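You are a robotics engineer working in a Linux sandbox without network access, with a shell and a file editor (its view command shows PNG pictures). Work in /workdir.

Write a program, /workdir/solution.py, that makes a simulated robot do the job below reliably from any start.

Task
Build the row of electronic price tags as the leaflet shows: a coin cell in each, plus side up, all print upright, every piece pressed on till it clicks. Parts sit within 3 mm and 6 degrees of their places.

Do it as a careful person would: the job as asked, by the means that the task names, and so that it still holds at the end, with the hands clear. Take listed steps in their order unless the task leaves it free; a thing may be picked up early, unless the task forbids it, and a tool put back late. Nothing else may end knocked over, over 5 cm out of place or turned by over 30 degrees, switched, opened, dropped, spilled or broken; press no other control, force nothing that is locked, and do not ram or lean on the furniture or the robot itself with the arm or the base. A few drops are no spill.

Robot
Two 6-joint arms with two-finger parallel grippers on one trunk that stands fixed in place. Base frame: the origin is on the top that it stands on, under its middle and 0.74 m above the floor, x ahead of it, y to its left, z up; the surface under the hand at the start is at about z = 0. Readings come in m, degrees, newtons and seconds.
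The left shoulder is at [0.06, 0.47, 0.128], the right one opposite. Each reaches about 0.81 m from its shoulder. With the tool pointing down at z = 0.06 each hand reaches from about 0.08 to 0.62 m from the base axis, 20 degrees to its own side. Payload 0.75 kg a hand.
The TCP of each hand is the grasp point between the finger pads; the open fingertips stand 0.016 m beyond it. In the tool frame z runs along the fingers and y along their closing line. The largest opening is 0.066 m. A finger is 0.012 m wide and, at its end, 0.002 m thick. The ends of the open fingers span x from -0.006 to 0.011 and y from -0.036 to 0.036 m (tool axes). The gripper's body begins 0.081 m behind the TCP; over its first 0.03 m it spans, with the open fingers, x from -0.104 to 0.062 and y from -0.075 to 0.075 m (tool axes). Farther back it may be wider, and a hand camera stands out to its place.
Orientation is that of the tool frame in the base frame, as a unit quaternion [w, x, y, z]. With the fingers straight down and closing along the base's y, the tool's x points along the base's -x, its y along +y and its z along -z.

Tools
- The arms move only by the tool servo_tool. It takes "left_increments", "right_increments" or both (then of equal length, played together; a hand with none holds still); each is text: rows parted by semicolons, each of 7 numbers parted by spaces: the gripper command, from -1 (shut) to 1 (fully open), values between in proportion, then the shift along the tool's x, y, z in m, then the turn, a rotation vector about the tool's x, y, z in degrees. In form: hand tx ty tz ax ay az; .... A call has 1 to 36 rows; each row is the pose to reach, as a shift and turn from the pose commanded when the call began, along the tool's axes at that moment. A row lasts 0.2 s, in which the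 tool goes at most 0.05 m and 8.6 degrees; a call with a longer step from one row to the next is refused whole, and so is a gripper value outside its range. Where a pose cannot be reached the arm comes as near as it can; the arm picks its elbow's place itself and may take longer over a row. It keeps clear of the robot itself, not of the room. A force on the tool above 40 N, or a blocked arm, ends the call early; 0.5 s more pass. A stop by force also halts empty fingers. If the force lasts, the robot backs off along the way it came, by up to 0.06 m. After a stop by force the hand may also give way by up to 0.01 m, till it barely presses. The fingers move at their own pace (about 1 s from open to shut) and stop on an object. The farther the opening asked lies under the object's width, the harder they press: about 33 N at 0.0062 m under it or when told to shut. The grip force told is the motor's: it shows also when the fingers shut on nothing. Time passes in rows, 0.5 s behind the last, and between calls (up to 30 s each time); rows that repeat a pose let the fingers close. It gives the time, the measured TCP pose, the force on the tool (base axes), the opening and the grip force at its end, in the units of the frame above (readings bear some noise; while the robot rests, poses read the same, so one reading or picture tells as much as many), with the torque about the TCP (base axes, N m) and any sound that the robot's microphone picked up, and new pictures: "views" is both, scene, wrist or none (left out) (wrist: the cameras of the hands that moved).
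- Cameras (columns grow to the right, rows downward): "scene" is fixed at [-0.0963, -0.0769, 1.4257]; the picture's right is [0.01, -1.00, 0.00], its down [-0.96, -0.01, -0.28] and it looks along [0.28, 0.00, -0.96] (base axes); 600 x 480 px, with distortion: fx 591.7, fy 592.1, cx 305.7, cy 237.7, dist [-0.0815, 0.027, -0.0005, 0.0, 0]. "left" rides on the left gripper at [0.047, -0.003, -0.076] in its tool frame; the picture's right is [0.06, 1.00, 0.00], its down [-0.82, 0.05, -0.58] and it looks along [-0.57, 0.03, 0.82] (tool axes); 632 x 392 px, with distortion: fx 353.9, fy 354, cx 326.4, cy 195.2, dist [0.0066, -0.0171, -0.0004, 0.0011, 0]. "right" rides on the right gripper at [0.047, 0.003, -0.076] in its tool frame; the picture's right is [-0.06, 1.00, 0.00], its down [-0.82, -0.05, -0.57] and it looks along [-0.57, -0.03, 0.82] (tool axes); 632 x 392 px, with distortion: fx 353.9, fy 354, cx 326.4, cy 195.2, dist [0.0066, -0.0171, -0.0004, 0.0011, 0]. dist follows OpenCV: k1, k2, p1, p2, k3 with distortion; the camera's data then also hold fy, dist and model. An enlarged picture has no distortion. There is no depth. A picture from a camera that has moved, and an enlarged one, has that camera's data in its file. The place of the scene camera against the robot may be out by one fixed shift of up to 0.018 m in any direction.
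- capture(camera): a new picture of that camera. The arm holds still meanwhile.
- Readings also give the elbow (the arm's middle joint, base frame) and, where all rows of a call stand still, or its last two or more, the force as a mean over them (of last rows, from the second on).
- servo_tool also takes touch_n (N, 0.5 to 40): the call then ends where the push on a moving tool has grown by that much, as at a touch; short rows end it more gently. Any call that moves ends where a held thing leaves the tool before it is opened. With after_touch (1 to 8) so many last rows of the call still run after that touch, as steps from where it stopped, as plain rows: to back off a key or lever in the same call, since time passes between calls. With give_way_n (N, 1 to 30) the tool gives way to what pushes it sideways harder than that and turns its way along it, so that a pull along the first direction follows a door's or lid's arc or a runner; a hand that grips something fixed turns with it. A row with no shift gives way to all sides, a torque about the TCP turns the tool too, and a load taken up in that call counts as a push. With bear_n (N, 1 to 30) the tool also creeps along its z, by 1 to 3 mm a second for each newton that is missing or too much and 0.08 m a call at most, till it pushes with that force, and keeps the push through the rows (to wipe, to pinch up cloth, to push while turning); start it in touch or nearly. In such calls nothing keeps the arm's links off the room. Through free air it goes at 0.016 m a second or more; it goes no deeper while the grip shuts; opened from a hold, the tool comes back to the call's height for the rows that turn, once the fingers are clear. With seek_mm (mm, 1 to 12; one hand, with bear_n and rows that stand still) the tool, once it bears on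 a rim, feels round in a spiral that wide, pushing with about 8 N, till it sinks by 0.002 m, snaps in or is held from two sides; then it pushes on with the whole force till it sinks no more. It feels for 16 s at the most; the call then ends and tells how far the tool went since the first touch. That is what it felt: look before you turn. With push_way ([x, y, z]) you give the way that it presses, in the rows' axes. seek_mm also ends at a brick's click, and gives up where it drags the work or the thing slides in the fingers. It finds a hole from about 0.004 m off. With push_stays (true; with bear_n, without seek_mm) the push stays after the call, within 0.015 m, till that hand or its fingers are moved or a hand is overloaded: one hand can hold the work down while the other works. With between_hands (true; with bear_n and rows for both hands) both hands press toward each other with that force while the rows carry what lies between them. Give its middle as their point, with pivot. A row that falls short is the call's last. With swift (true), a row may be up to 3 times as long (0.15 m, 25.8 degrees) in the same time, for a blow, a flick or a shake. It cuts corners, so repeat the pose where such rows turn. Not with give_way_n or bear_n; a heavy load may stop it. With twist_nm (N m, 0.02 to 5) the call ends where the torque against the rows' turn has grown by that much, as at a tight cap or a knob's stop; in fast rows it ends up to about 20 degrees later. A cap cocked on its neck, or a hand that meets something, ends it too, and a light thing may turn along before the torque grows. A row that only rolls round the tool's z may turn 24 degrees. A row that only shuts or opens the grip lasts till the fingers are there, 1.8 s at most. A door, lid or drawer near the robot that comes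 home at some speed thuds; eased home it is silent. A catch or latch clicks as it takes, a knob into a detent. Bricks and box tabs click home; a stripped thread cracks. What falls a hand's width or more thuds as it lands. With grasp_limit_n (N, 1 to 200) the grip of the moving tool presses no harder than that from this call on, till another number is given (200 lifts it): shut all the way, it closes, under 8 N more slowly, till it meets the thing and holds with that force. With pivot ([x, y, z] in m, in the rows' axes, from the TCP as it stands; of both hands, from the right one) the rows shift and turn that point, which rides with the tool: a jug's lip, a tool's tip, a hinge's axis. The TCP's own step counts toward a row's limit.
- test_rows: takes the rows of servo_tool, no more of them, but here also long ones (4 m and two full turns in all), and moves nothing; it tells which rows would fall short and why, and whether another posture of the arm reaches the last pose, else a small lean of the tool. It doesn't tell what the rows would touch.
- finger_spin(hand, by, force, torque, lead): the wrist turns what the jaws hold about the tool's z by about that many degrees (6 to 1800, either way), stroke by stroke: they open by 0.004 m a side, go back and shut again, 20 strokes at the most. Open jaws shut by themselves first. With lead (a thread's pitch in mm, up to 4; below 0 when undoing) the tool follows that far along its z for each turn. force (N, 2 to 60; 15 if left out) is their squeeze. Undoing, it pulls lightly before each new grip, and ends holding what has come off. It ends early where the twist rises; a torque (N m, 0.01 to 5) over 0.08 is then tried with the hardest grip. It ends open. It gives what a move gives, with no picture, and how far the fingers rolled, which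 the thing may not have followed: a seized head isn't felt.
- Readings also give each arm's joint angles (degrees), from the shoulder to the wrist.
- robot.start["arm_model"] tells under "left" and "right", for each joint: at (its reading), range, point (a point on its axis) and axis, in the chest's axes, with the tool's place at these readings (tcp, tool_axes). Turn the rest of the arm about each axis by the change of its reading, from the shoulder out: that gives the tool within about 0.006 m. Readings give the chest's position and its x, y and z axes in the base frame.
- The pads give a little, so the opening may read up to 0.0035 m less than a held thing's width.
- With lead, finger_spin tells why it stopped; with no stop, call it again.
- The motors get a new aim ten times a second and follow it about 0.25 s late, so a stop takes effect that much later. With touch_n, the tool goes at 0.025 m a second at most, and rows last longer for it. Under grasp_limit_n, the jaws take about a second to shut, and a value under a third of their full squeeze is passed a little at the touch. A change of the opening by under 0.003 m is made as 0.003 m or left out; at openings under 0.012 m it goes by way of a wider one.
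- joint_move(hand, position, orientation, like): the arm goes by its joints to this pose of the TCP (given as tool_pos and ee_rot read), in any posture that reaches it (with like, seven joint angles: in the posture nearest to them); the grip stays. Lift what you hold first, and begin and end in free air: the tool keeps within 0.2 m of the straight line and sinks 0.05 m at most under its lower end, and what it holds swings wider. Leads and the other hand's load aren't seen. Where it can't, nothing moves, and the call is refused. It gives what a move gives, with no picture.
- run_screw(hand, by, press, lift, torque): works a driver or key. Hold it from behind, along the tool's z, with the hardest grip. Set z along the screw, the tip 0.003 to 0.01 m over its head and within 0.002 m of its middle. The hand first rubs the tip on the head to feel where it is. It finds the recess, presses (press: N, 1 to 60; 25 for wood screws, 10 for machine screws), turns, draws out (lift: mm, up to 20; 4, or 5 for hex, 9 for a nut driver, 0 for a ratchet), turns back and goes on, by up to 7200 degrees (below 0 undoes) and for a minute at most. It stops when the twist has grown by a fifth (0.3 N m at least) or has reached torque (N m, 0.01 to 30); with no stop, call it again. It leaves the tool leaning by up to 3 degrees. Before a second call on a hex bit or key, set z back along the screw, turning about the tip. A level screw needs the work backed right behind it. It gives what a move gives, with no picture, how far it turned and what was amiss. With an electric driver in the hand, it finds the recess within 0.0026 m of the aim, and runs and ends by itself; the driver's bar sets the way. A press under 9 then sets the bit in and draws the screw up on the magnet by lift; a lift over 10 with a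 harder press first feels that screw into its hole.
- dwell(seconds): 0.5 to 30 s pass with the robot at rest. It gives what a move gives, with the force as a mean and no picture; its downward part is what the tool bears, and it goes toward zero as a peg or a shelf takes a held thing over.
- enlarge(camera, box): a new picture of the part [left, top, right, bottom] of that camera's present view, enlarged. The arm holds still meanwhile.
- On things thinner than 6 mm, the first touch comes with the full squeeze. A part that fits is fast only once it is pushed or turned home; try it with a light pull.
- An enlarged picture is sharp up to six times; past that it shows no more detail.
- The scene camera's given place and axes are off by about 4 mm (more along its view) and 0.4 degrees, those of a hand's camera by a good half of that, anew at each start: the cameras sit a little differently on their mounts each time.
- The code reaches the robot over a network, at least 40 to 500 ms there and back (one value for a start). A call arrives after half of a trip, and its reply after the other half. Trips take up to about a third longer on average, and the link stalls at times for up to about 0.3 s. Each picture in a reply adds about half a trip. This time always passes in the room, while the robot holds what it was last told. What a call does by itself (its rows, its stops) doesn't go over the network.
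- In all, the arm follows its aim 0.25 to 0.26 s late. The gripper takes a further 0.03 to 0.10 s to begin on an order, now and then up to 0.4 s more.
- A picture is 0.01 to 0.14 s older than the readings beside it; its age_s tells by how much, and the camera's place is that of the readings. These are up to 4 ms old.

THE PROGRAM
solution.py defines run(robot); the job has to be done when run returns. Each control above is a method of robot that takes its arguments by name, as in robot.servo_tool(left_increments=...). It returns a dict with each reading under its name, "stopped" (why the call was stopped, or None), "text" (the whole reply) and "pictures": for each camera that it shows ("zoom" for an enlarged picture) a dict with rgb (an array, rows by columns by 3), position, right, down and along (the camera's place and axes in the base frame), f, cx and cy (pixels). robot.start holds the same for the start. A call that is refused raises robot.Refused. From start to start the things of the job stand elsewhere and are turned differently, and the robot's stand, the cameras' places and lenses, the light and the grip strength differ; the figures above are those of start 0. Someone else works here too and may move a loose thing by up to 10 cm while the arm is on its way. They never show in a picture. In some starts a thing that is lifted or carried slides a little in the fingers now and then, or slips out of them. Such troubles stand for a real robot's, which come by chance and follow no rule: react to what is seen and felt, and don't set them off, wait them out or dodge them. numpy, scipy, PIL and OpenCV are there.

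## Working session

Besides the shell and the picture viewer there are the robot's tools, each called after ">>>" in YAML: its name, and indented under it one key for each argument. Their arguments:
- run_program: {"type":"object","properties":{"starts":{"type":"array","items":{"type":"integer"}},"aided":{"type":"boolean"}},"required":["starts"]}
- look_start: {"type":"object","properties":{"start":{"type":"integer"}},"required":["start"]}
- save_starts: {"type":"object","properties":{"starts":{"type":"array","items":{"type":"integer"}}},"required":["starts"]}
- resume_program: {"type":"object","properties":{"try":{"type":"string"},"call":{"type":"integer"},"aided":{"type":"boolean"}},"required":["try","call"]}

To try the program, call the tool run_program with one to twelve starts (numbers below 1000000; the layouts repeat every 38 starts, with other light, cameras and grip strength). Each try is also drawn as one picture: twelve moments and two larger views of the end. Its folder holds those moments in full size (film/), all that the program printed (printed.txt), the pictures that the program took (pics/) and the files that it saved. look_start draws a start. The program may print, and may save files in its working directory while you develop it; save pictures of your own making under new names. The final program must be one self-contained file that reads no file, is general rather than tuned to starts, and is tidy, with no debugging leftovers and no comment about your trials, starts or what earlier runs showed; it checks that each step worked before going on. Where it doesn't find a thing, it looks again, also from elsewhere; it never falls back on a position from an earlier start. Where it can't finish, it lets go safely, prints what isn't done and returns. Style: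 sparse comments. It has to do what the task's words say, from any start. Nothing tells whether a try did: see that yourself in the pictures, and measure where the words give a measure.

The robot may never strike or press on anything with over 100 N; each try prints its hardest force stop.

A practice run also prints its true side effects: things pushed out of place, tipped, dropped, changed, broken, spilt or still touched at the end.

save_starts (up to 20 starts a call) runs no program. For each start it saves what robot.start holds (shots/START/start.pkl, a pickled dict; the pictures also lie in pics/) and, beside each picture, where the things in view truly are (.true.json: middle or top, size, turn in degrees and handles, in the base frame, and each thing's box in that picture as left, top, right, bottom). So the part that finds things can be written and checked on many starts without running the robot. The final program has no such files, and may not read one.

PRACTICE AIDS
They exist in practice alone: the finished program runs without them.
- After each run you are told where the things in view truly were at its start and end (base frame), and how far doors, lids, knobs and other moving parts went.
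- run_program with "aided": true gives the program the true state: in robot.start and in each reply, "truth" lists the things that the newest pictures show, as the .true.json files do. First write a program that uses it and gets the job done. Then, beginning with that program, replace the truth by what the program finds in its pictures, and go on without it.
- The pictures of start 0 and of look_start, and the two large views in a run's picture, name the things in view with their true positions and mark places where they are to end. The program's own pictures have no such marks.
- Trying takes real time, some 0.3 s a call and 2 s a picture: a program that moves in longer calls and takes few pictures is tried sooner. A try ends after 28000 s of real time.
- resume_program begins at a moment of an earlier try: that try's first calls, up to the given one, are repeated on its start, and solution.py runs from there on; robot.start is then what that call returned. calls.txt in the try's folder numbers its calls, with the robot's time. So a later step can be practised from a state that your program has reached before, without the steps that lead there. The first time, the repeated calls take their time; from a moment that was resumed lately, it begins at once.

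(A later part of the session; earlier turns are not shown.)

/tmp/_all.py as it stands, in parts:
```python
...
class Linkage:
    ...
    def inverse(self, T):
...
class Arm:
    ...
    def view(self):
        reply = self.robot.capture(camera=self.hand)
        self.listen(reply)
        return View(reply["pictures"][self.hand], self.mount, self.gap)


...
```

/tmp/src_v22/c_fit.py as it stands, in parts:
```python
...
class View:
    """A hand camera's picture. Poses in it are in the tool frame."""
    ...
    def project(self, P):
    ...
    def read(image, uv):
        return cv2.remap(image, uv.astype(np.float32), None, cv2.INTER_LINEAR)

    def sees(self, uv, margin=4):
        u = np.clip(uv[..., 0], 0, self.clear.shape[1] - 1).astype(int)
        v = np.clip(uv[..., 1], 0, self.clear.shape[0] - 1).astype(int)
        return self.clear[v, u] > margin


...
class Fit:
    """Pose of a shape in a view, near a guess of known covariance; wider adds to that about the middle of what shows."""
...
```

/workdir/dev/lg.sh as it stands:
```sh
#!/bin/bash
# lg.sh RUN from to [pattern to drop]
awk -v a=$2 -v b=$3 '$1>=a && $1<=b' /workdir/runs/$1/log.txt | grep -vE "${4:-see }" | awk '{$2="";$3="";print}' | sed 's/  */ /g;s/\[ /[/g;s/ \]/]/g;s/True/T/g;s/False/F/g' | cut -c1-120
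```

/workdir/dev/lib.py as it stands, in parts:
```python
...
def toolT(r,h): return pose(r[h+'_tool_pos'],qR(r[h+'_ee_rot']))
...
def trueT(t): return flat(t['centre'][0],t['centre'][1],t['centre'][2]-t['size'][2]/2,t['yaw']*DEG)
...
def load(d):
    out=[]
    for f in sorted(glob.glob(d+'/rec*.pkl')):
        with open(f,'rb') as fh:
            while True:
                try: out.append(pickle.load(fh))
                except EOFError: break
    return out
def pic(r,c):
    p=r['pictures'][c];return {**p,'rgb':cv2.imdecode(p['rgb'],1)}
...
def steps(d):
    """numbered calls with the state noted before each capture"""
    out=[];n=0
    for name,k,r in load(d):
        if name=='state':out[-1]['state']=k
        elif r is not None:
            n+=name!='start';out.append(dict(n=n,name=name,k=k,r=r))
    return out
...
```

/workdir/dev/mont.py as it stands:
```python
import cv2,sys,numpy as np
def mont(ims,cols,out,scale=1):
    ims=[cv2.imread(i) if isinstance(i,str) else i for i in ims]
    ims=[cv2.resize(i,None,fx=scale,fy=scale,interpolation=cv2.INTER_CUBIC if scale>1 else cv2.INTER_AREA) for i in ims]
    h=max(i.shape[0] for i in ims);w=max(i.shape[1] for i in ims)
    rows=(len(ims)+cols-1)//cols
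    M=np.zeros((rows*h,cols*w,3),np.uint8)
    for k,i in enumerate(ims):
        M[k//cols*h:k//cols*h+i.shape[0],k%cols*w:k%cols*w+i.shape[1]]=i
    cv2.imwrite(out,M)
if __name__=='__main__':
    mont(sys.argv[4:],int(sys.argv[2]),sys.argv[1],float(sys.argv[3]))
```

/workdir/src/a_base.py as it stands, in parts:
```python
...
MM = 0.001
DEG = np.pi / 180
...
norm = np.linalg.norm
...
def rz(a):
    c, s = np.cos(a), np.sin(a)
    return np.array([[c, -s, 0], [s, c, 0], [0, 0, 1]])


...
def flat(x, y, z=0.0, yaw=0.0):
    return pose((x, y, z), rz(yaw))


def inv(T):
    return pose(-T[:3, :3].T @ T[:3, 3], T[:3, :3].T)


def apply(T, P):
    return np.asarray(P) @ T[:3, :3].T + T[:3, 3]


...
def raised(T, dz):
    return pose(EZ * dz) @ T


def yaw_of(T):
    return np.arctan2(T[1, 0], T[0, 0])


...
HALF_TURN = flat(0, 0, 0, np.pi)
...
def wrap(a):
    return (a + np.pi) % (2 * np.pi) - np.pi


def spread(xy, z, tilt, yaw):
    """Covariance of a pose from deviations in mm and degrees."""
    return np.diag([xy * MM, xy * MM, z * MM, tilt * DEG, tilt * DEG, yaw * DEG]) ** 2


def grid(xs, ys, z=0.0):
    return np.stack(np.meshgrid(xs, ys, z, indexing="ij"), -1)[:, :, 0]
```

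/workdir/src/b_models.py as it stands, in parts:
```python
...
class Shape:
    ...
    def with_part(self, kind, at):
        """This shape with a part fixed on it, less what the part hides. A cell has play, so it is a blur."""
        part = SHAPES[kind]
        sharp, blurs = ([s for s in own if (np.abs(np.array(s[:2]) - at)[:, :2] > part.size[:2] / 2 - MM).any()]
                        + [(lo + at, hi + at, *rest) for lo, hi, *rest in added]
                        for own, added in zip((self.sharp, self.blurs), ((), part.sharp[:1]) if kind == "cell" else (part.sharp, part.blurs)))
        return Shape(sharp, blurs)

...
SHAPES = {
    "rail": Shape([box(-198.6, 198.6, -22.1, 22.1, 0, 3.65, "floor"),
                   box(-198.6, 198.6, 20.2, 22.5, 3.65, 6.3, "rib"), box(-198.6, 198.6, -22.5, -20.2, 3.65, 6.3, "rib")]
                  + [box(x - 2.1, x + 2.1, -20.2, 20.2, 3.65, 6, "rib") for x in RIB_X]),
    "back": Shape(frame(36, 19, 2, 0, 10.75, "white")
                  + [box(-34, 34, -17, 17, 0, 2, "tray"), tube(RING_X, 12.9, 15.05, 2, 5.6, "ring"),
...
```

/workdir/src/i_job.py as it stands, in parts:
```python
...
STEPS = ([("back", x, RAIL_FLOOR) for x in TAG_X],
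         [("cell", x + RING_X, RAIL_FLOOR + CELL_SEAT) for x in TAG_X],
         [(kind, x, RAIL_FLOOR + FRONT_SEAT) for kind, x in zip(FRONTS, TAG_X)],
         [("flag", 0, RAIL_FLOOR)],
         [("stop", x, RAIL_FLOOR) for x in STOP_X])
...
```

View /workdir/shots/22/pics/000_scene.png

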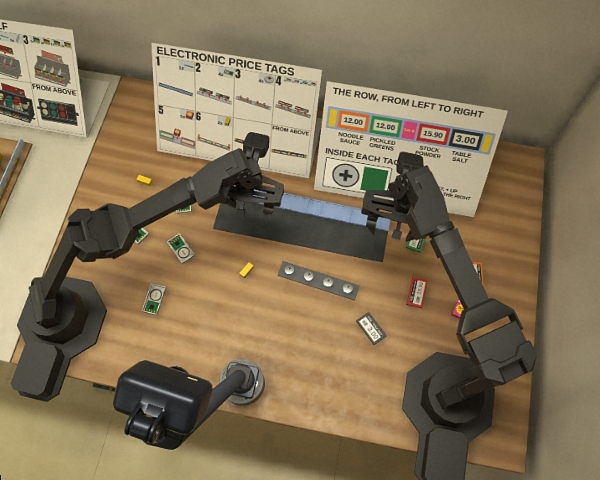

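```bash
cd /workdir/dev && python3 - <<'E'
from lib import *
for n in range(38):
    st=pickle.load(open(f'/workdir/shots/{n}/start.pkl','rb'))
    for h in('left','right'):
        k=Linkage(st,h);T=toolT(st,h);q=k.inverse(T);q2=k.inverse(raised(T,.03))
        m=np.minimum(q2-k.LOW,k.HIGH-q2).min()/DEG
        if m<14:print(n,h,T[:3,3],(q/DEG).round(),(q2/DEG).round())
E
./lg.sh 023_start10 270 345 'see (rail|stand)' | head -90
```

```text
0 left [0.35 0.06 0.21] [-55.  33.  46.   0. 102. -55.] [-55.  36.  35.   0. 111. -55.]
0 right [ 0.27 -0.23  0.33] [ 49.  -4.  74.  -0. 111.  49.] [ 49.  -1.  65.  -0. 117.  49.]
2 left [ 0.29 -0.01  0.21] [-65.  46.  22.   0. 113. -64.] [-65.  49.  11.   0. 121. -64.]
2 right [ 0.27 -0.22  0.32] [ 49.  -3.  76.  -0. 108.  49.] [ 49.  -1.  68.  -0. 114.  49.]
3 left [0.29 0.02 0.21] [-63.  34.  43.  -0. 104. -63.] [-63.  38.  31.  -0. 113. -63.]
6 right [ 0.32 -0.27  0.31] [ 37.  -4.  80.  -0. 106.  37.] [ 37.  -3.  71.  -0. 112.  37.]
7 left [0.35 0.05 0.21] [-55.  34.  44.  -0. 104. -55.] [-55.  37.  32.  -0. 112. -55.]
7 right [ 0.31 -0.28  0.34] [ 37.  -4.  74.  -0. 111.  37.] [ 37.  -2.  65.  -0. 118.  37.]
8 left [0.35 0.06 0.21] [-55.  32.  48.   0. 102. -54.] [-55.  34.  38.   0. 110. -54.]
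8 right [ 0.31 -0.18  0.28] [ 50.   7.  70.  -0. 104.  50.] [ 50.   9.  62.  -0. 110.  50.]
11 left [ 0.29 -0.    0.21] [-64.  41.  32.  -0. 109. -64.] [-64.  48.  11.  -0. 122. -64.]
11 right [ 0.26 -0.32  0.32] [ 35. -18.  90.   0. 108.  35.] [ 35. -16.  83.   0. 114.  35.]
12 left [ 0.29 -0.    0.21] [-64.  42.  29.  -0. 110. -64.] [-64.  49.  11.  -0. 122. -64.]
12 right [ 0.29 -0.3   0.33] [ 36. -11.  82.   0. 110.  36.] [ 36.  -8.  74.   0. 116.  36.]
13 left [ 0.29 -0.    0.21] [-64.  41.  32.   0. 109. -64.] [-64.  48.  11.   0. 122. -64.]
13 right [ 0.27 -0.22  0.33] [ 49.  -2.  73.  -0. 110.  49.] [ 49.   0.  64.  -0. 117.  49.]
14 right [ 0.3  -0.3   0.33] [ 36.  -9.  79.  -0. 111.  36.] [ 36.  -6.  70.  -0. 117.  36.]
15 left [ 0.29 -0.01  0.21] [-65.  51.  13.   0. 117. -64.] [-65.  49.  11.   0. 121. -64.]
15 right [ 0.28 -0.37  0.3 ] [ 25. -21.  98.  -0. 104.  25.] [ 25. -19.  91.  -0. 109.  25.]
16 left [0.35 0.05 0.21] [-55.  34.  44.  -0. 103. -55.] [-55.  38.  31.  -0. 112. -55.]
17 left [0.35 0.04 0.21] [-56.  38.  37.   0. 107. -55.] [-56.  46.  16.   0. 120. -55.]
19 left [0.29 0.01 0.21] [-63.  35.  42.  -0. 105. -63.] [-63.  40.  28.  -0. 114. -63.]
19 right [ 0.32 -0.27  0.29] [ 38.  -4.  82.   0. 103.  38.] [ 38.  -2.  74.   0. 109.  38.]
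20 left [0.35 0.06 0.21] [-55.  32.  47.   0. 102. -54.] [-55.  35.  36.   0. 110. -54.]
21 left [ 0.29 -0.01  0.21] [-65.  49.  16.  -0. 116. -64.] [-65.  49.  11.  -0. 121. -64.]
22 left [0.35 0.05 0.23] [-55.  37.  35.  -0. 110. -55.] [-55.  46.  11.  -0. 124. -55.]
23 left [0.35 0.04 0.21] [-56.  37.  38.   0. 106. -55.] [-56.  44.  20.   0. 117. -55.]
23 right [ 0.3  -0.29  0.33] [ 37.  -7.  79.   0. 109.  37.] [ 37.  -5.  70.   0. 116.  37.]
26 left [0.35 0.06 0.21] [-55.  31.  48.  -0. 102. -54.] [-55.  34.  38.  -0. 109. -54.]
27 left [ 0.29 -0.    0.21] [-64.  43.  28.  -0. 110. -64.] [-64.  49.  11.  -0. 121. -64.]
29 left [0.35 0.06 0.21] [-55.  33.  46.   0. 103. -55.] [-55.  36.  35.   0. 111. -55.]
30 left [0.35 0.03 0.21] [-56.  43.  28.   0. 110. -56.] [-56.  49.  11.   0. 121. -56.]
31 left [0.29 0.02 0.21] [-63.  35.  43.  -0. 104. -63.] [-63.  39.  29.  -0. 113. -63.]
31 right [ 0.27 -0.32  0.32] [ 36. -15.  88.   0. 107.  36.] [ 36. -13.  80.   0. 113.  36.]
32 left [ 0.29 -0.01  0.21] [-65.  44.  26.   0. 111. -64.] [-65.  49.  11.   0. 121. -64.]
33 left [0.35 0.05 0.21] [-55.  34.  44.  -0. 103. -55.] [-55.  37.  32.  -0. 112. -55.]
33 right [ 0.32 -0.28  0.34] [ 37.  -3.  73.  -0. 111.  37.] [ 37.  -0.  63.  -0. 118.  37.]
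36 left [0.29 0.01 0.21] [-64.  35.  41.  -0. 105. -63.] [-64.  40.  28.  -0. 114. -63.]
36 right [ 0.31 -0.28  0.34] [ 37.  -4.  74.  -0. 112.  37.] [ 37.  -2.  64.  -0. 118.  37.]
272 see cell 0.93 81 [-2.9 -3.6 -1. -5.9 2. 2.1] 7
272 pick miss cell [0. -2. 50.7] 1
274 see cell 0.89 82 [-0.6 0.1 -0.1 -3.2 1.7 1.5] 4
274 pick miss cell [-0.6 -1.3 19.3] 1
277 see cell 0.93 75 [-0.3 0.4 1.3 -0.9 0. 0.1] 1
277 FELT right cell -5.4 [47. 2.3 -76.1]
280 see cell 0.94 82 [0.1 0.4 0.5 -0.9 0.7 0.3] 1
280 pick miss cell [-0.7 0.3 -0.] 0
281 shut 0.0
282 LOSE cell [0.143 -0.086 0.013]
286 try cell [0.142 -0.081] 0.73 0.95 0.27 76
289 try cell [0.141 -0.081] 0.87 1.0 0.46 61
289 found cell [0.14 -0.083 0.011] 1.46 inf T
289 MISHAP a grasp missed
289 PLAN cell [0.14 -0.084 0.009] 0.123 right -0.01
292 see cell 1.0 70 [-0.9 -0.5 2.1 12.2 -2.7 1.3] 3
292 pick miss cell [-1.1 0.3 47.3] 10
294 see cell 0.94 83 [-0.6 -4.5 2.4 -7.7 -1.2 -0.2] 10
294 pick miss cell [2. -1.2 20.4] 6
297 see cell 1.0 83 [-0.5 -1.4 1.5 -2.3 0.7 0.4] 2
297 FELT right cell -5.4 [45.6 1.8 -75.3]
300 see cell 0.96 83 [-0.6 -1.1 1.3 -1.4 0.1 -0.1] 1
300 pick miss cell [-0.7 -0.7 -1.7] 1
303 see cell 0.95 83 [-0.6 -0.6 0.9 -0.8 -0.5 -0.2] 1
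303 pick miss cell [-1. -0.8 -0.6] 0
304 shut 0.0
305 LOSE cell [0.142 -0.086 0.013]
309 try cell [0.144 -0.085] 0.82 1.0 0.59 75
309 try cell [0.189 -0.168] 0.46 0.77 0.26 61
309 found cell [0.145 -0.087 0.009] 1.59 inf T
309 MISHAP a grasp missed
309 PLAN cell [0.145 -0.087 0.008] 0.123 right -0.3
311 see cell 1.0 79 [-1.1 -4. 2.7 -8. 7.5 4.1] 6
311 pick miss cell [2. -3.1 47.9] 8
313 see cell 0.94 83 [-0.2 1.7 2.4 6.4 -0.9 0.3] 6
313 pick miss cell [-1.3 1.5 19.6] 4
316 see cell 0.98 83 [0.9 0.4 2.1 -0.2 -2.4 0.6] 3
316 FELT right cell -4.1 [45.5 1.7 -72.5]
319 see cell 0.98 83 [0.8 0.8 1.3 -0.3 -1.7 0.5] 2
319 pick miss cell [-0.9 -1.8 -1.1] 0
322 see cell 0.99 82 [-0.4 0. 0.9 -0. -0.4 0.2] 0
322 pick miss cell [0.1 -1.5 -0.4] 0
323 shut 0.0227
325 see cell 0.87 63 [1. -0.9 0.9 -0.1 -0.8 5.1] 2
325 held [-0.5 -0.7 0.7 0.2 -0.2 5.1]
327 see cell 0.78 63 [0.1 0.1 0.2 1.3 0. 0.2] 0
329 see cell 0.92 62 [0.1 0. 0.2 0.1 0.1 0.2] 0
330 hover [0. 0.]
331 see cell 0.77 62 [0.6 0.7 1.4 1.2 -1.9 0.] 1
331 miss cell [1. -0.6 5.1 -0.1 -0.5 0.1] T T true 1.0 1.2 6 yaw -1 tilt 3
334 see cell 0.98 45 [0.7 0.8 2.2 0.2 -0.7 -0.8] 2
334 miss cell [-0.4 -0.5 -1.3 -0.6 0.4 -0.3] T T true -0.0 1.1 0 yaw -1 tilt 0
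334 down 0 0.4
335 hover [0. 0.]
336 see cell 0.81 62 [0.3 0.3 1. -0.9 -0.2 -0.1] 1
336 miss cell [1. -0. 3.8 -0.6 -0.1 -0.] T T true -0.0 1.1 5 yaw -1 tilt 1
339 see cell 0.96 46 [0.5 0.6 1.6 0.1 -0.2 -0.8] 1
339 miss cell [-0.2 -0.1 -0.8 -0.4 0.2 -0.3] T T true -1.0 1.1 0 yaw -1 tilt 0
339 down 1 0.52
340 hover [0. 0.]
341 see cell 0.94 62 [-0.1 -0.2 -0.1 -2. 0.7 -0.1] 2
341 miss cell [-0.9 0. 3.3 -0.7 0.2 -0.2] T T true -1.0 1.1 4 yaw -1 tilt 1
344 see cell 0.96 47 [0.4 0.5 1.3 0.2 -0.2 -0.6] 1
344 miss cell [-0.1 -0.1 -0.5 -0.5 0.5 -0.3] T T true -1.0 1.1 0 yaw -1 tilt 1
344 down 2 0.52
345 hover [0. 0.]
```

```bash
cd /workdir/runs && for d in 02[0-3]_*; do echo -n "$d: "; awk '/FELT/{gsub(/[][]/," ");h=substr($5,1,1);f[h]=f[h] " " substr($6,1,1) $7;m[h]=$8" "$9" "$10} END{for(h in f)printf "%s%s => %s | ",h,f[h],m[h];print ""}' $d/log.txt; done
```

```text
020_start0: l b2.7 b0.5 b0.0 b0.6 c0.5 => 50.2 0.5 -78. | r b1.2 b0.1 c1.3 c1.4 c0.9 => 46.3 4.7 -77.7 | 
020_start24: l b2.4 b0.1 b0.0 b0.3 c1.5 c0.6 => 48.7 -3.2 -77.5 | r b3.6 c2.1 => 49.2 4.8 -79.7 | 
021_start0: l b1.5 b0.4 b-0.4 b0.6 c0.6 o-0.8 s0.9 => 50.2 0. -78. | r b-0.2 b-0.0 c1.1 c0.7 c0.9 b-0.7 r-0.4 r0.9 g-0.7 o-0.6 f0.5 s0.5 => 46.9 4.5 -77.3 | 
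021_start24: l b0.8 b-0.1 b-0.2 b0.4 c0.3 c1.0 => 48.3 -3.1 -77.4 | r b2.3 c2.5 c1.8 => 48.6 3.5 -80.5 | 
022_start1: l b-1.0 b-0.8 c0.5 c0.2 => 46.8 0.6 -75.6 | r b0.4 b0.0 c1.6 c1.1 c0.7 => 48.7 2. -78.6 | 
022_start10: l b2.1 b0.6 b0.2 => 48.1 -3.3 -79.7 | 
022_start24: l b1.2 b0.3 b0.4 c0.6 c0.9 => 49.1 -3.2 -77.4 | r b2.4 c1.8 c0.8 => 49.4 4.1 -79.9 | 
022_start7: l b0.5 b0.4 b-0.0 c1.1 c0.4 c0.3 => 47.8 -0.2 -77.3 | r b-1.1 c0.9 => 46. 3.6 -75.4 | 
023_start10: l b1.4 b1.1 b0.7 c1.1 c1.5 c0.1 => 48.1 -2.9 -79.9 | r c-5.4 c-5.4 c-4.1 c-3.2 c-2.2 => 44. 2.4 -70.2 | 
023_start20: l b1.0 b-0.1 b0.3 c0.9 c0.0 => 48.4 -1. -77.4 | r b1.6 c1.4 c0.4 => 47.3 1.5 -78.7 | 
023_start22: 
023_start31: l b2.5 b0.5 b0.2 => 48.3 -0.6 -79.9 | r b-1.2 b-0.3 c0.1 c0.7 c0.1 c-0.1 c-0.1 => 47.4 2.7 -75. | 
023_start5: l b0.8 b-0.1 b0.3 c0.5 c-0.1 => 49.7 -3.1 -77.8 | r b-1.5 c1.2 c0.4 => 46.3 3.7 -75.9 | 
023_start7: l b-0.1 b0.3 b0.3 c0.0 c-0.0 c-0.5 => 47.8 0.1 -77. | r b-1.1 c1.4 r-0.7 => 45.9 4.3 -75.4 | 
```

```bash
cd /workdir/dev && for r in 023_start10:346:400 023_start31:245:320 023_start5:285:359 023_start20:190:252; do IFS=: read d a b <<<"$r"; echo $d; ./lg.sh $d $a $b | grep -B1 -E "down |FELT|held" | grep -vE "^--|see" | awk '/miss cell/{sub(/miss cell/,"");printf "%s",$0;next}{$1="";print}' | head -16; done
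```

```text
023_start10
349  [-0. -0.1 -0.2 -0.4 0.3 -0.3] T T true 0.0 0.1 0 yaw -1 tilt 1 down 3 0.51
354  [-0. -0.2 -0.1 -0.3 0.5 -0.3] T T true -1.0 0.1 0 yaw -1 tilt 1 down 4 0.45
359  [-0.1 0. -0.1 -0.4 0.4 -0.2] T T true 0.0 0.1 0 yaw -1 tilt 1 down 5 0.27
364  [0. -0.4 0. -0.4 0.4 -0.3] T T true -1.0 -0.9 0 yaw -1 tilt 0 down 6 0.25
369  [-0. -0.1 0.1 -0.5 0.3 -0.4] T T true -1.0 0.1 0 yaw -1 tilt 0 down 7 0.12
374  [0.1 -0. 0.4 -0.1 0.2 -0.2] T T true 0.0 0.1 0 yaw -1 tilt 0 down 8 0.06
379  [-0. -0.2 0.6 -0.2 0.3 -0.2] T T true -1.0 -0.9 0 yaw -1 tilt 1 down 9 0.05
384  [0.1 -0.4 0.5 -0.5 0.4 -0.3] T T true -1.0 -0.9 0 yaw -1 tilt 0 down 10 0.03
389  [-0.1 -0.3 0.5 -0.5 0.5 -0.2] T T true 0.1 -1.9 0 yaw -1 tilt 0 down 11 0.02
394  [-0.1 0.2 0.5 -0.2 0.3 -0.3] T T true -1.0 -0.9 0 yaw -2 tilt 0 down 12 0.07
399  [0.5 -0.3 0.7 -0.2 -0. -0.] T T true 0.1 0.3 0 yaw 0 tilt 0 down 13 0.01
023_start31
 held [-0.6 -0.5 -0. 0.6 -0.1 -0.2]
254  [0.1 3.2 2.6 2. 0.3 -0.7] T T true 0.2 3.7 1 yaw 1 tilt 5 down 0 0.0
259  [-0.6 1. 1.6 1.4 0.3 -0.2] T T true 0.1 1.7 0 yaw 1 tilt 4 down 1 0.31
264  [-0.7 0.8 1.7 0.6 -0. 0.] T T true -0.9 1.7 0 yaw 1 tilt 4 down 2 0.35
269  [-1. 1.9 2.2 0.3 -0.5 0.2] T T true -0.8 2.7 0 yaw 1 tilt 8 down 3 0.02
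274  [-1.3 0.8 2.3 0.9 -0. 0.3] T T true -0.9 1.7 0 yaw 1 tilt 7 down 4 0.16
279  [-3.2 0.2 2.8 -0.1 0.8 0.2] T T true -2.9 0.8 2 yaw 1 tilt 3 down 5 0.0
284  [-0.3 1. 1.9 0.2 0.2 -0.2] T T true -0.9 1.7 1 yaw 1 tilt 2 down 6 0.21
289  [-0.2 1.9 2.2 1. 0.2 -0.1] T T true -0.8 2.7 0 yaw 1 tilt 7 down 7 0.01
294  [-1.3 0.7 2.2 1.1 0.1 0.2] T T true -1.9 1.8 0 yaw 1 tilt 6 down 8 0.12
299  [-2.1 1.6 2.8 1.1 0.3 0.2] T T true -2.8 2.8 0 yaw 1 tilt 6 down 9 0.0
304  [-1.1 1. 2.4 0.8 0.5 0.1] T T true -1.9 1.8 0 yaw 1 tilt 5 down 10 0.07
309  [-1.4 1.3 2.6 0.7 0.4 0.1] T T true -1.8 2.8 0 yaw 1 tilt 5 down 11 0.02
314  [0.2 1.7 2.4 0.6 0.4 -0.] T T true 0.2 2.7 0 yaw 1 tilt 4 down 12 0.01
319  [0.3 1.7 2.5 0.7 0.3 0.2] T T true 0.1 1.7 0 yaw 1 tilt 4 down 13 0.01
023_start5
 shut 0.023
 held [-0.1 0.8 1.4 -1.1 0.4 -0.3]
306  [0.8 -0.2 1.9 0.1 0.1 -0.3] T T true 1.0 0.2 2 yaw -1 tilt 3 down 0 0.36
311  [2. -0.2 2. 0.1 -0.3 -0.1] T T true 2.0 0.2 1 yaw 0 tilt 3 down 1 0.05
316  [2. 0.9 2.2 0.4 -0.6 -0.3] T T true 2.0 1.2 1 yaw -1 tilt 3 down 2 0.02
321  [2. 0.3 2.3 0.3 -0.4 -0.3] T T true 2.0 0.2 1 yaw -1 tilt 3 down 3 0.04
326  [2. 0.4 2.4 0.3 -0.6 -0.4] T T true 2.0 1.2 1 yaw -1 tilt 3 down 4 0.04
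331  [1.3 -0.3 2.7 0.1 -0.4 -0.3] T T true 1.0 0.2 2 yaw 0 tilt 3 down 5 0.2
336  [2.3 1. 2.6 0.4 -0.3 -0.4] T T true 2.0 1.2 1 yaw -1 tilt 3 down 6 0.01
341  [1.5 0.2 2.8 0.3 -0.3 -0.3] T T true 1.0 0.2 2 yaw 0 tilt 3 down 7 0.18
346  [1.4 -0.4 2.8 0.3 -0.5 -0.4] T T true 1.0 0.2 2 yaw -1 tilt 3 down 8 0.21
351  [2.1 0.6 2.5 0.4 -0.6 -0.3] T T true 2.0 1.2 1 yaw 0 tilt 3 down 9 0.02
356  [1. -0.1 3. 0.1 -0. -0.4] T T true 1.0 0.2 2 yaw -1 tilt 3 down 10 0.45
023_start20
 shut 0.0229
 held [0.5 -0.1 0.7 -1. -0.1 -0.9]
202  [-1.1 0.8 0.8 0.2 0.1 -0.1] T T true -0.9 0.3 1 yaw -1 tilt 4 down 0 0.46
207  [-1.1 0.8 1.2 0.3 -0.1 0.1] T T true -0.9 -0.7 1 yaw -1 tilt 4 down 1 0.48
212  [-2.7 2.3 2.1 0.5 0.7 -0.] T T true -3.0 3.3 2 yaw 0 tilt 4 down 2 0.0
217  [-2.2 0.9 2.1 0.1 0.2 -0.1] T T true -2.0 2.3 2 yaw 0 tilt 3 down 3 0.02
222  [-2.6 1.5 2.2 0.3 0.1 -0.] T T true -3.0 2.3 2 yaw 0 tilt 3 down 4 0.0
227  [-2.3 1.2 2.3 0.3 0. -0.1] T T true -2.0 2.3 2 yaw 0 tilt 3 down 5 0.01
232  [-2.7 1.9 2.2 0.5 0.2 -0.] T T true -3.0 2.3 2 yaw 0 tilt 4 down 6 0.0
239  [-3.1 2.2 2.5 -0.2 0.5 0.2] T T true -4.0 2.2 2 yaw 0 tilt 1 down 8 0.0
244  [-2.7 2.2 2.8 0.2 0.5 0.1] T T true -3.0 2.3 2 yaw 0 tilt 2 down 9 0.0
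249  [-1.2 0.9 2.2 -0.3 0.2 0.1] T T true -1.9 0.3 1 yaw 0 tilt 2 down 10 0.37
```

```bash
cd /workdir/dev && for r in 023_start31:232:285 023_start5:271:322 023_start20:178:222 023_start7:182:250; do IFS=: read d a b <<<"$r"; echo $d; ./lg.sh $d $a $b | grep -E "PLAN|hover|miss cell|down|held" | grep -v pick | awk '/PLAN|held/{print;next}/hover/{printf "aim%s %s ",$3,$4;next}/miss cell/{printf "(%s %s %s) ",$4,$5,$6;next}{print $3,$4}' | head -9; done
```

```text
023_start31
245 held [-0.6 -0.5 -0. 0.6 -0.1 -0.2]
aim[0. 0.] ([0.6 0.1 6.4) ([0.1 3.2 2.6) 0 0.0
aim[0. 0.] ([-0.7 -0.9 6.3) ([-0.6 1. 1.6) 1 0.31
aim[0. 0.] ([-0.5 -0.4 5.6) ([-0.7 0.8 1.7) 2 0.35
aim[-0.2 0.2] ([-0.6 1.4 5.9) ([-1. 1.9 2.2) 3 0.02
aim[-0.2 0.2] ([-1.1 0.7 6.7) ([-1.3 0.8 2.3) 4 0.16
aim[-0.2 0.2] ([-1.8 -0.4 6.2) ([-3.2 0.2 2.8) 5 0.0
aim[-0.2 0.2] ([-0.1 0.8 4.5) ([-0.3 1. 1.9) 6 0.21
aim[-0.2 0.] 023_start5
296 held [-0.1 0.8 1.4 -1.1 0.4 -0.3]
aim[0. 0.] ([0.3 0.1 6.7) ([0.8 -0.2 1.9) 0 0.36
aim[0. 0.] ([0.4 -0.7 7.6) ([2. -0.2 2.) 1 0.05
aim[0. 0.] ([1. 0.4 7.9) ([2. 0.9 2.2) 2 0.02
aim[0. 0.] ([0.6 0.2 8.2) ([2. 0.3 2.3) 3 0.04
aim[0. 0.] 023_start20
179 PLAN cell [0.272 0.021 0.015] 0.123 right -0.08
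193 held [0.5 -0.1 0.7 -1. -0.1 -0.9]
aim[0. 0.] ([1. 1. 5.2) ([-1.1 0.8 0.8) 0 0.46
aim[-0.5 0.2] ([-0.7 0.6 6.) ([-1.1 0.8 1.2) 1 0.48
aim[-0.5 0.2] ([-2.2 2. 3.8) ([-2.7 2.3 2.1) 2 0.0
aim[-0.5 0.2] ([0.2 1.3 5.3) ([-2.2 0.9 2.1) 3 0.02
aim[-0.5 0.2] ([-1.7 0.7 4.9) ([-2.6 1.5 2.2) 4 0.0
023_start7
183 PLAN cell [0.223 0.024 0.014] 0.123 right -0.01
206 held [0. 0. 0.5 -0.7 -0.3 -0.]
aim[0. 0.] ([1. 0.4 6.7) ([-0.1 1.1 0.) 0 0.41
aim[0. 0.2] ([-0.2 -0.9 4.7) ([-0.4 -1.1 0.1) 1 0.42
aim[0. 0.] ([-1.1 -1.3 5.6) ([0.4 -1.1 0.5) 2 0.5
aim[0. -0.5] ([-0.9 -0.6 6.1) ([0.3 0.3 0.9) 3 0.3
aim[0. -0.8] ([1.4 -2.4 4.3) aim[0. -0.8] ([0.5 -1.5 6.8) ([-0.6 -0.1 1.1) 5 0.22
aim[0. -0.8] ([-1.8 2.2 10.) aim[0. -0.8] ([-0.4 1.3 7.9) aim[0. -0.8] ([0.1 -0.5 6.) ([0.2 -1.1 1.) 8 0.46
249 PLAN cell [0.223 0.076 0.014] -0.069 left -0.01
```

```bash
cd /workdir/dev && ./lg.sh 023_start20 340 362 'zzz' | head -30; cat pv.py | head -20; python3 pv.py ../runs/023_start20 349 353 356 359 raw
```

```text
341 see cell 0.91 64 [1.6 0.3 -1.3 2.7 -4.8 1.3] 4
341 see stand 0.73 225 [0.3 0.2 2.1 1.8 1.2 -0.4] 4
341 held [0. 1.4 -0.2 1. -1. 1.3]
343 see cell 0.9 61 [-0.4 -0.2 -0. -4.9 2.8 -1.9] 4
343 see rail 0.75 886 [1.4 -1. -0.8 -1.5 0.3 -0.2] 5
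345 see cell 0.72 61 [0.2 -0.9 -1.8 -3.7 0.7 -0.7] 2
345 see rail 0.88 721 [0.3 -0.1 0.2 -0.8 0.3 -0.] 2
346 hover [0. 0.]
347 see cell 0.61 62 [1.2 -2.3 -5.9 -2.4 -3.4 0.8] 23
347 see cell 0.74 62 [1.2 -2.5 -6.9 -1.6 -3. -0.3] 26
347 lost cell 0.74 62
347 see rail 0.87 609 [0.3 -0.2 0.2 -1.2 0.2 -0.1] 4
347 miss cell [-0.3 0.7 7.7 0.2 -0.3 -0.] F T true -0.0 1.4 8 yaw -1 tilt 3
350 see cell 0.69 62 [-0.4 0.6 2. 1.3 2.7 0.1] 2
350 see rail 0.85 598 [-0.3 -0.2 0. -1.2 0.2 -0.1] 3
350 miss cell [-0.1 -0.5 0.3 0.1 0.1 0.] T T true 0.1 -0.6 0 yaw -1 tilt 2
350 down 0 0.94
353 see cell 0.72 80 [-2.2 0.7 7.7 -0.2 13.6 -10.2] 21
353 see cell 0.72 79 [-2.3 0.8 7.7 -0.4 15.2 7.5] 24
353 lost cell 0.72 79
353 see rail 0.84 709 [-0.7 -1.4 0. -0.8 0.1 0.] 6
353 LOSE cell [0.469 -0.008 0.008]
357 try cell [0.464 -0.087] 0.76 0.96 0.49 71
from lib import *
d=rundir(int(sys.argv[1])) if sys.argv[1].isdigit() else sys.argv[1];S={s['n']:s for s in steps(d)}
ims=[]
for a in sys.argv[2:]:
    n=int(a.rstrip('r'))
    while 'state' not in S[n]:n+=1
    ims.append(draw(S[n],not a.endswith('r')))
mont(ims,2 if len(ims)<=4 else 3,'/workdir/dev/m.png',1 if len(ims)<=4 else .8)Traceback (most recent call last):
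  File "/workdir/dev/pv.py", line 5, in <module>
    n=int(a.rstrip('r'))
ValueError: invalid literal for int() with base 10: 'raw'
```

View /workdir/dev/m.png

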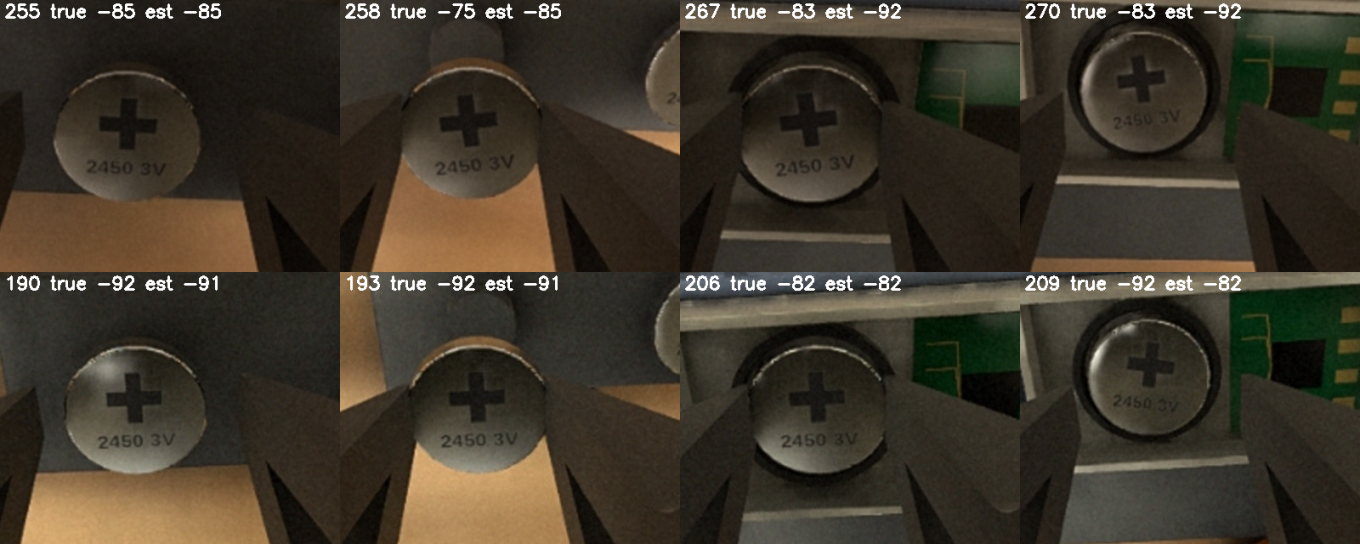

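```bash
cd /workdir/dev && python3 pv.py ../runs/023_start20 347r 353r 353 357r
```

```text
(no output)
```

View /workdir/dev/m.png

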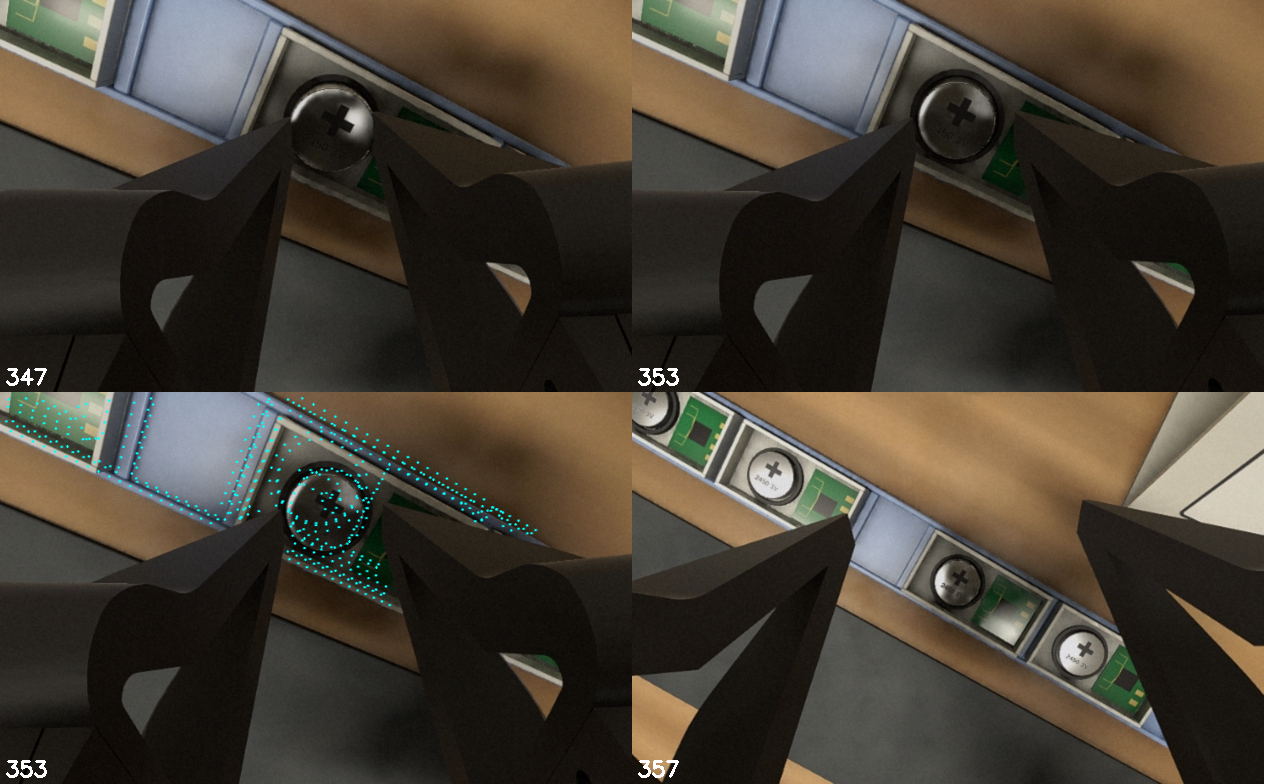

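```bash
cd /workdir/dev && cat >> ../src/c_fit.py <<'E'


def plus_sign(view, G):
    """Shift and turn against G of a cell whose plus sign shows near there, or None."""
    step, bar, arm, aside = 0.25 * MM, 1.35 * MM, 4.8 * MM, 3.15 * MM
    P = grid(*[np.arange(-48, 49) * step] * 2, 4.8 * MM)
    uv = view.project(apply(G, P))
    shade = np.log(view.read(view.sharp, uv).mean(2) + 8)
    shade -= cv2.GaussianBlur(shade, (0, 0), 10)
    inner = P[24:-24, 24:-24]
    best = (0.0,)
    for yaw in np.arange(-45, 45) * DEG:
        Q = np.sort(np.abs(inner @ rz(yaw))[..., :2])
        cross = np.float32(special.expit(np.maximum(Q[..., 0] - bar, Q[..., 1] - arm) / (0.2 * MM)))
        score = cv2.matchTemplate(shade, cross - cv2.GaussianBlur(cross, (0, 0), 10), cv2.TM_CCOEFF_NORMED)
        at = np.unravel_index(score.argmax(), score.shape)
        best = max(best, (score[at], yaw, *inner[at][:2]))
    if best[0] < PLUS_LEAST or view.sees(uv[24:-24, 24:-24]).mean() < 0.9:
        return None
    return min((np.r_[best[2:] - rz(yaw)[:2, 1] * aside, wrap(yaw), best[0]] for yaw in best[1] + np.arange(4) * np.pi / 2), key=lambda x: norm(x[:2]))
PLUS_LEAST=0.6
E
cat > t25.py <<'E'
from lib import *
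import re
globals()['PLUS_LEAST']=0
out=[]
for run in sys.argv[1:]:
    S=steps('../runs/'+run);log=open(f'../runs/{run}/log.txt').read()
    puts=[int(l.split()[0]) for l in log.splitlines() if ' PUT cell' in l or 'LOSE cell' in l]
    shape=SHAPES['rail']
    for k,x,z in STEPS[0]:shape=shape.with_part(k,np.array([x,0,z])*MM)
    for s in S:
        if s['n'] not in puts or 'state' not in s:continue
        st=s['state'];v=View(pic(s['r'],st['hand']),st['mount'],st['gap']);rail=[t[1] for t in st['things'] if t[0]=='rail'][0]
        f=Fit(v,shape,inv(st['pose'])@rail,spread(.1,.1,.1,.1),spread(2,1.5,1,1))
        if f.quality<.6:continue
        tr=s['r']['truth'];R=[t for t in tr if t['name']=='tag rail']
        if not R:continue
        B=trueT(R[0]);B=B@HALF_TURN if B[1,0]>0 else B
        for k,x,z in STEPS[1]:
            G=f.T@flat(x*MM,0,z*MM);t0=time.time();r=plus_sign(v,G)
            if r is None:continue
            c=[t for t in tr if t['name']=='coin cell' and norm(apply(inv(B),t['centre'])[:2]-(x*MM,0))<.01]
            print(run[4:],s['n'],'d%.2f'%norm(G[:3,3]-v.mount[:3,3]),'s%.2f'%r[3],(r[:2]/MM).round(1),round(r[2]/DEG),'true '+str(round(wrap(c[0]['yaw']*DEG-yaw_of(B))/DEG)) if c else 'EMPTY')
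E
python3 t25.py 023_start20 023_start10 023_start31 023_start5 023_start7 022_start1 022_start24 > /tmp/o.txt; grep -v EMPTY /tmp/o.txt | awk '{printf "%s | ",$0}'; echo; grep EMPTY /tmp/o.txt | awk '{printf "%s ",$4}'
```

```text
start20 252 d0.12 s0.85 [0.  0.4] 0 true -1 | start20 288 d0.12 s0.77 [-0.6  0.1] -1 true -1 | start20 326 d0.12 s0.79 [0.4 0.1] -1 true 0 | start20 326 d0.15 s0.91 [-0.6 -0.1] -1 true -1 | start20 353 d0.12 s0.77 [ 0.  -0.4] 0 true -1 | start20 363 d0.37 s0.68 [-0.1 -0.4] -1 true -1 | start20 363 d0.34 s0.86 [0.2 0.4] -1 true -1 | start10 210 d0.13 s0.92 [-0.4  0.4] 6 true 7 | start10 242 d0.15 s0.94 [-0.4  0.6] 7 true 7 | start10 242 d0.13 s0.93 [0.3 0.4] 1 true 1 | start10 268 d0.13 s0.91 [0.1 0.6] 1 true 1 | start10 533 d0.14 s0.96 [-0.5  0.4] 0 true 0 | start10 533 d0.11 s0.86 [0.2 0.1] 0 true 0 | start31 231 d0.12 s0.93 [0.  0.6] 0 true 0 | start31 360 d0.15 s0.92 [-0.1  0.6] -1 true 0 | start31 360 d0.12 s0.61 [0.1 0.1] 2 true 1 | start31 387 d0.12 s0.93 [0.  0.6] 0 true 0 | start5 205 d0.12 s0.82 [0.5 0.4] 0 true -1 | start5 237 d0.15 s0.94 [0.4 0.4] -1 true -1 | start5 237 d0.12 s0.72 [0.3 0.1] 1 true 0 | start5 270 d0.12 s0.93 [0.6 0.6] 1 true 0 | start5 359 d0.15 s0.94 [0.2 0.4] 0 true 0 | start5 359 d0.13 s0.80 [ 0.2 -0.1] 0 true -1 | start7 249 d0.12 s0.75 [ 0.4 -0.4] -1 true 0 | start7 276 d0.12 s0.71 [-0.4  0.4] 1 true 0 | start7 302 d0.13 s0.71 [-0.3 -0.4] -1 true 0 | start7 302 d0.15 s0.94 [-0.2  0.4] 1 true 1 | start7 371 d0.12 s0.94 [-0.2  0.4] 1 true 1 | start7 371 d0.14 s0.94 [0.2 0.9] -1 true 0 | start1 211 d0.13 s0.78 [-0.2 -0.1] 0 true 0 | start1 240 d0.13 s0.77 [-0.2  0.1] 1 true 1 | start1 240 d0.15 s0.93 [-0.2 -0.1] 1 true 0 | start1 270 d0.12 s0.77 [-0.  -0.6] 9 true 10 | start1 320 d0.12 s0.93 [0.6 0.1] 1 true 1 |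 start1 320 d0.14 s0.89 [-0.  -0.4] 9 true 10 | start24 209 d0.13 s0.78 [ 0.7 -0.4] -10 true -10 | start24 238 d0.12 s0.73 [ 0.7 -0.1] -1 true -1 | start24 238 d0.14 s0.94 [ 0.5 -0.4] -10 true -10 | start24 270 d0.12 s0.92 [0.1 0.1] 2 true 2 | start24 311 d0.15 s0.93 [ 0.1 -0.1] 1 true 1 | start24 311 d0.13 s0.82 [0.3 0.1] 1 true 0 | 
```

```bash
cd /workdir/dev && python3 - <<'E'
s=open('t25.py').read()
s=s.replace("""if ' PUT cell' in l or 'LOSE cell' in l]""","""if ' PUT cell' in l or 'LOSE cell' in l or ' see rail' in l and int(l.split()[0])%3==0 and 150<int(l.split()[0])<240]""").replace("        tr=s['r']['truth']","        if any(t[2] for t in st['things']) and 0:continue\n        tr=s['r']['truth']").replace("if r is None:continue","if r is None or any(t[2] and norm(t[1][:2,3]-(st['pose']@G)[:2,3])<.04 for t in st['things']):continue")
open('t25.py','w').write(s)
E
for sg in 10 6; do sed -i -E "s/(GaussianBlur\((shade|cross), \(0, 0\), )[0-9]+/\1$sg/" ../src/c_fit.py; python3 t25.py 023_start20 023_start10 023_start31 023_start5 023_start7 022_start1 022_start24 > /tmp/o.txt; grep -v EMPTY /tmp/o.txt | awk '{print $4}' | sort | head -14 | tr '\n' ' '; echo; grep EMPTY /tmp/o.txt | awk '{print $4}' | sort -r | head -20 | tr '\n' ' '; echo; done
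```

```text
s0.61 s0.68 s0.71 s0.71 s0.72 s0.73 s0.75 s0.77 s0.77 s0.77 s0.77 s0.78 s0.78 s0.79 

s0.60 s0.68 s0.72 s0.73 s0.73 s0.75 s0.77 s0.77 s0.77 s0.78 s0.78 s0.78 s0.79 s0.81 
```

```bash
cd /workdir/dev && sed -i "s/globals()\['PLUS_LEAST'\]=0/import lib;lib.PLUS_LEAST=0.01/" t25.py; for sg in 10 6; do sed -i -E "s/(GaussianBlur\((shade|cross), \(0, 0\), )[0-9]+/\1$sg/" ../src/c_fit.py; python3 t25.py 023_start20 023_start10 023_start31 023_start5 023_start7 022_start1 022_start24 > /tmp/o.txt; grep -v EMPTY /tmp/o.txt | awk '{print $4}' | sort | head -14 | tr '\n' ' '; echo; grep EMPTY /tmp/o.txt | awk '{print $4}' | sort -r | head -20 | tr '\n' ' '; echo; done; grep -v EMPTY /tmp/o.txt | sort -k4 | head -6
```

```text
s0.48 s0.52 s0.52 s0.61 s0.68 s0.71 s0.71 s0.72 s0.73 s0.75 s0.77 s0.77 s0.77 s0.77 
s0.51 s0.51 s0.47 s0.47 s0.45 s0.45 s0.44 s0.44 s0.44 s0.44 s0.44 s0.43 s0.43 s0.43 s0.43 s0.43 s0.43 s0.42 s0.42 s0.42 
s0.38 s0.43 s0.57 s0.60 s0.68 s0.72 s0.73 s0.73 s0.75 s0.77 s0.77 s0.77 s0.78 s0.78 
s0.40 s0.38 s0.37 s0.37 s0.36 s0.36 s0.36 s0.36 s0.34 s0.34 s0.33 s0.33 s0.31 s0.31 s0.31 s0.31 s0.31 s0.31 s0.31 s0.31 
start20 363 d0.50 s0.38 [-0.5 -1.2] -39 true 0
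start20 363 d0.44 s0.43 [ 0.4 -0.4] -2 true -1
start31 416 d0.12 s0.57 [0.4 0.1] -2 true -2
start20 363 d0.37 s0.60 [-0.1 -0.4] -1 true -1
start31 360 d0.12 s0.68 [0.1 0.1] 1 true 1
start7 302 d0.13 s0.72 [-0.3 -0.4] -1 true 0
```

```bash
cd /workdir/dev && python3 pv.py ../runs/023_start31 416r 360r
```

```text
(no output)
```

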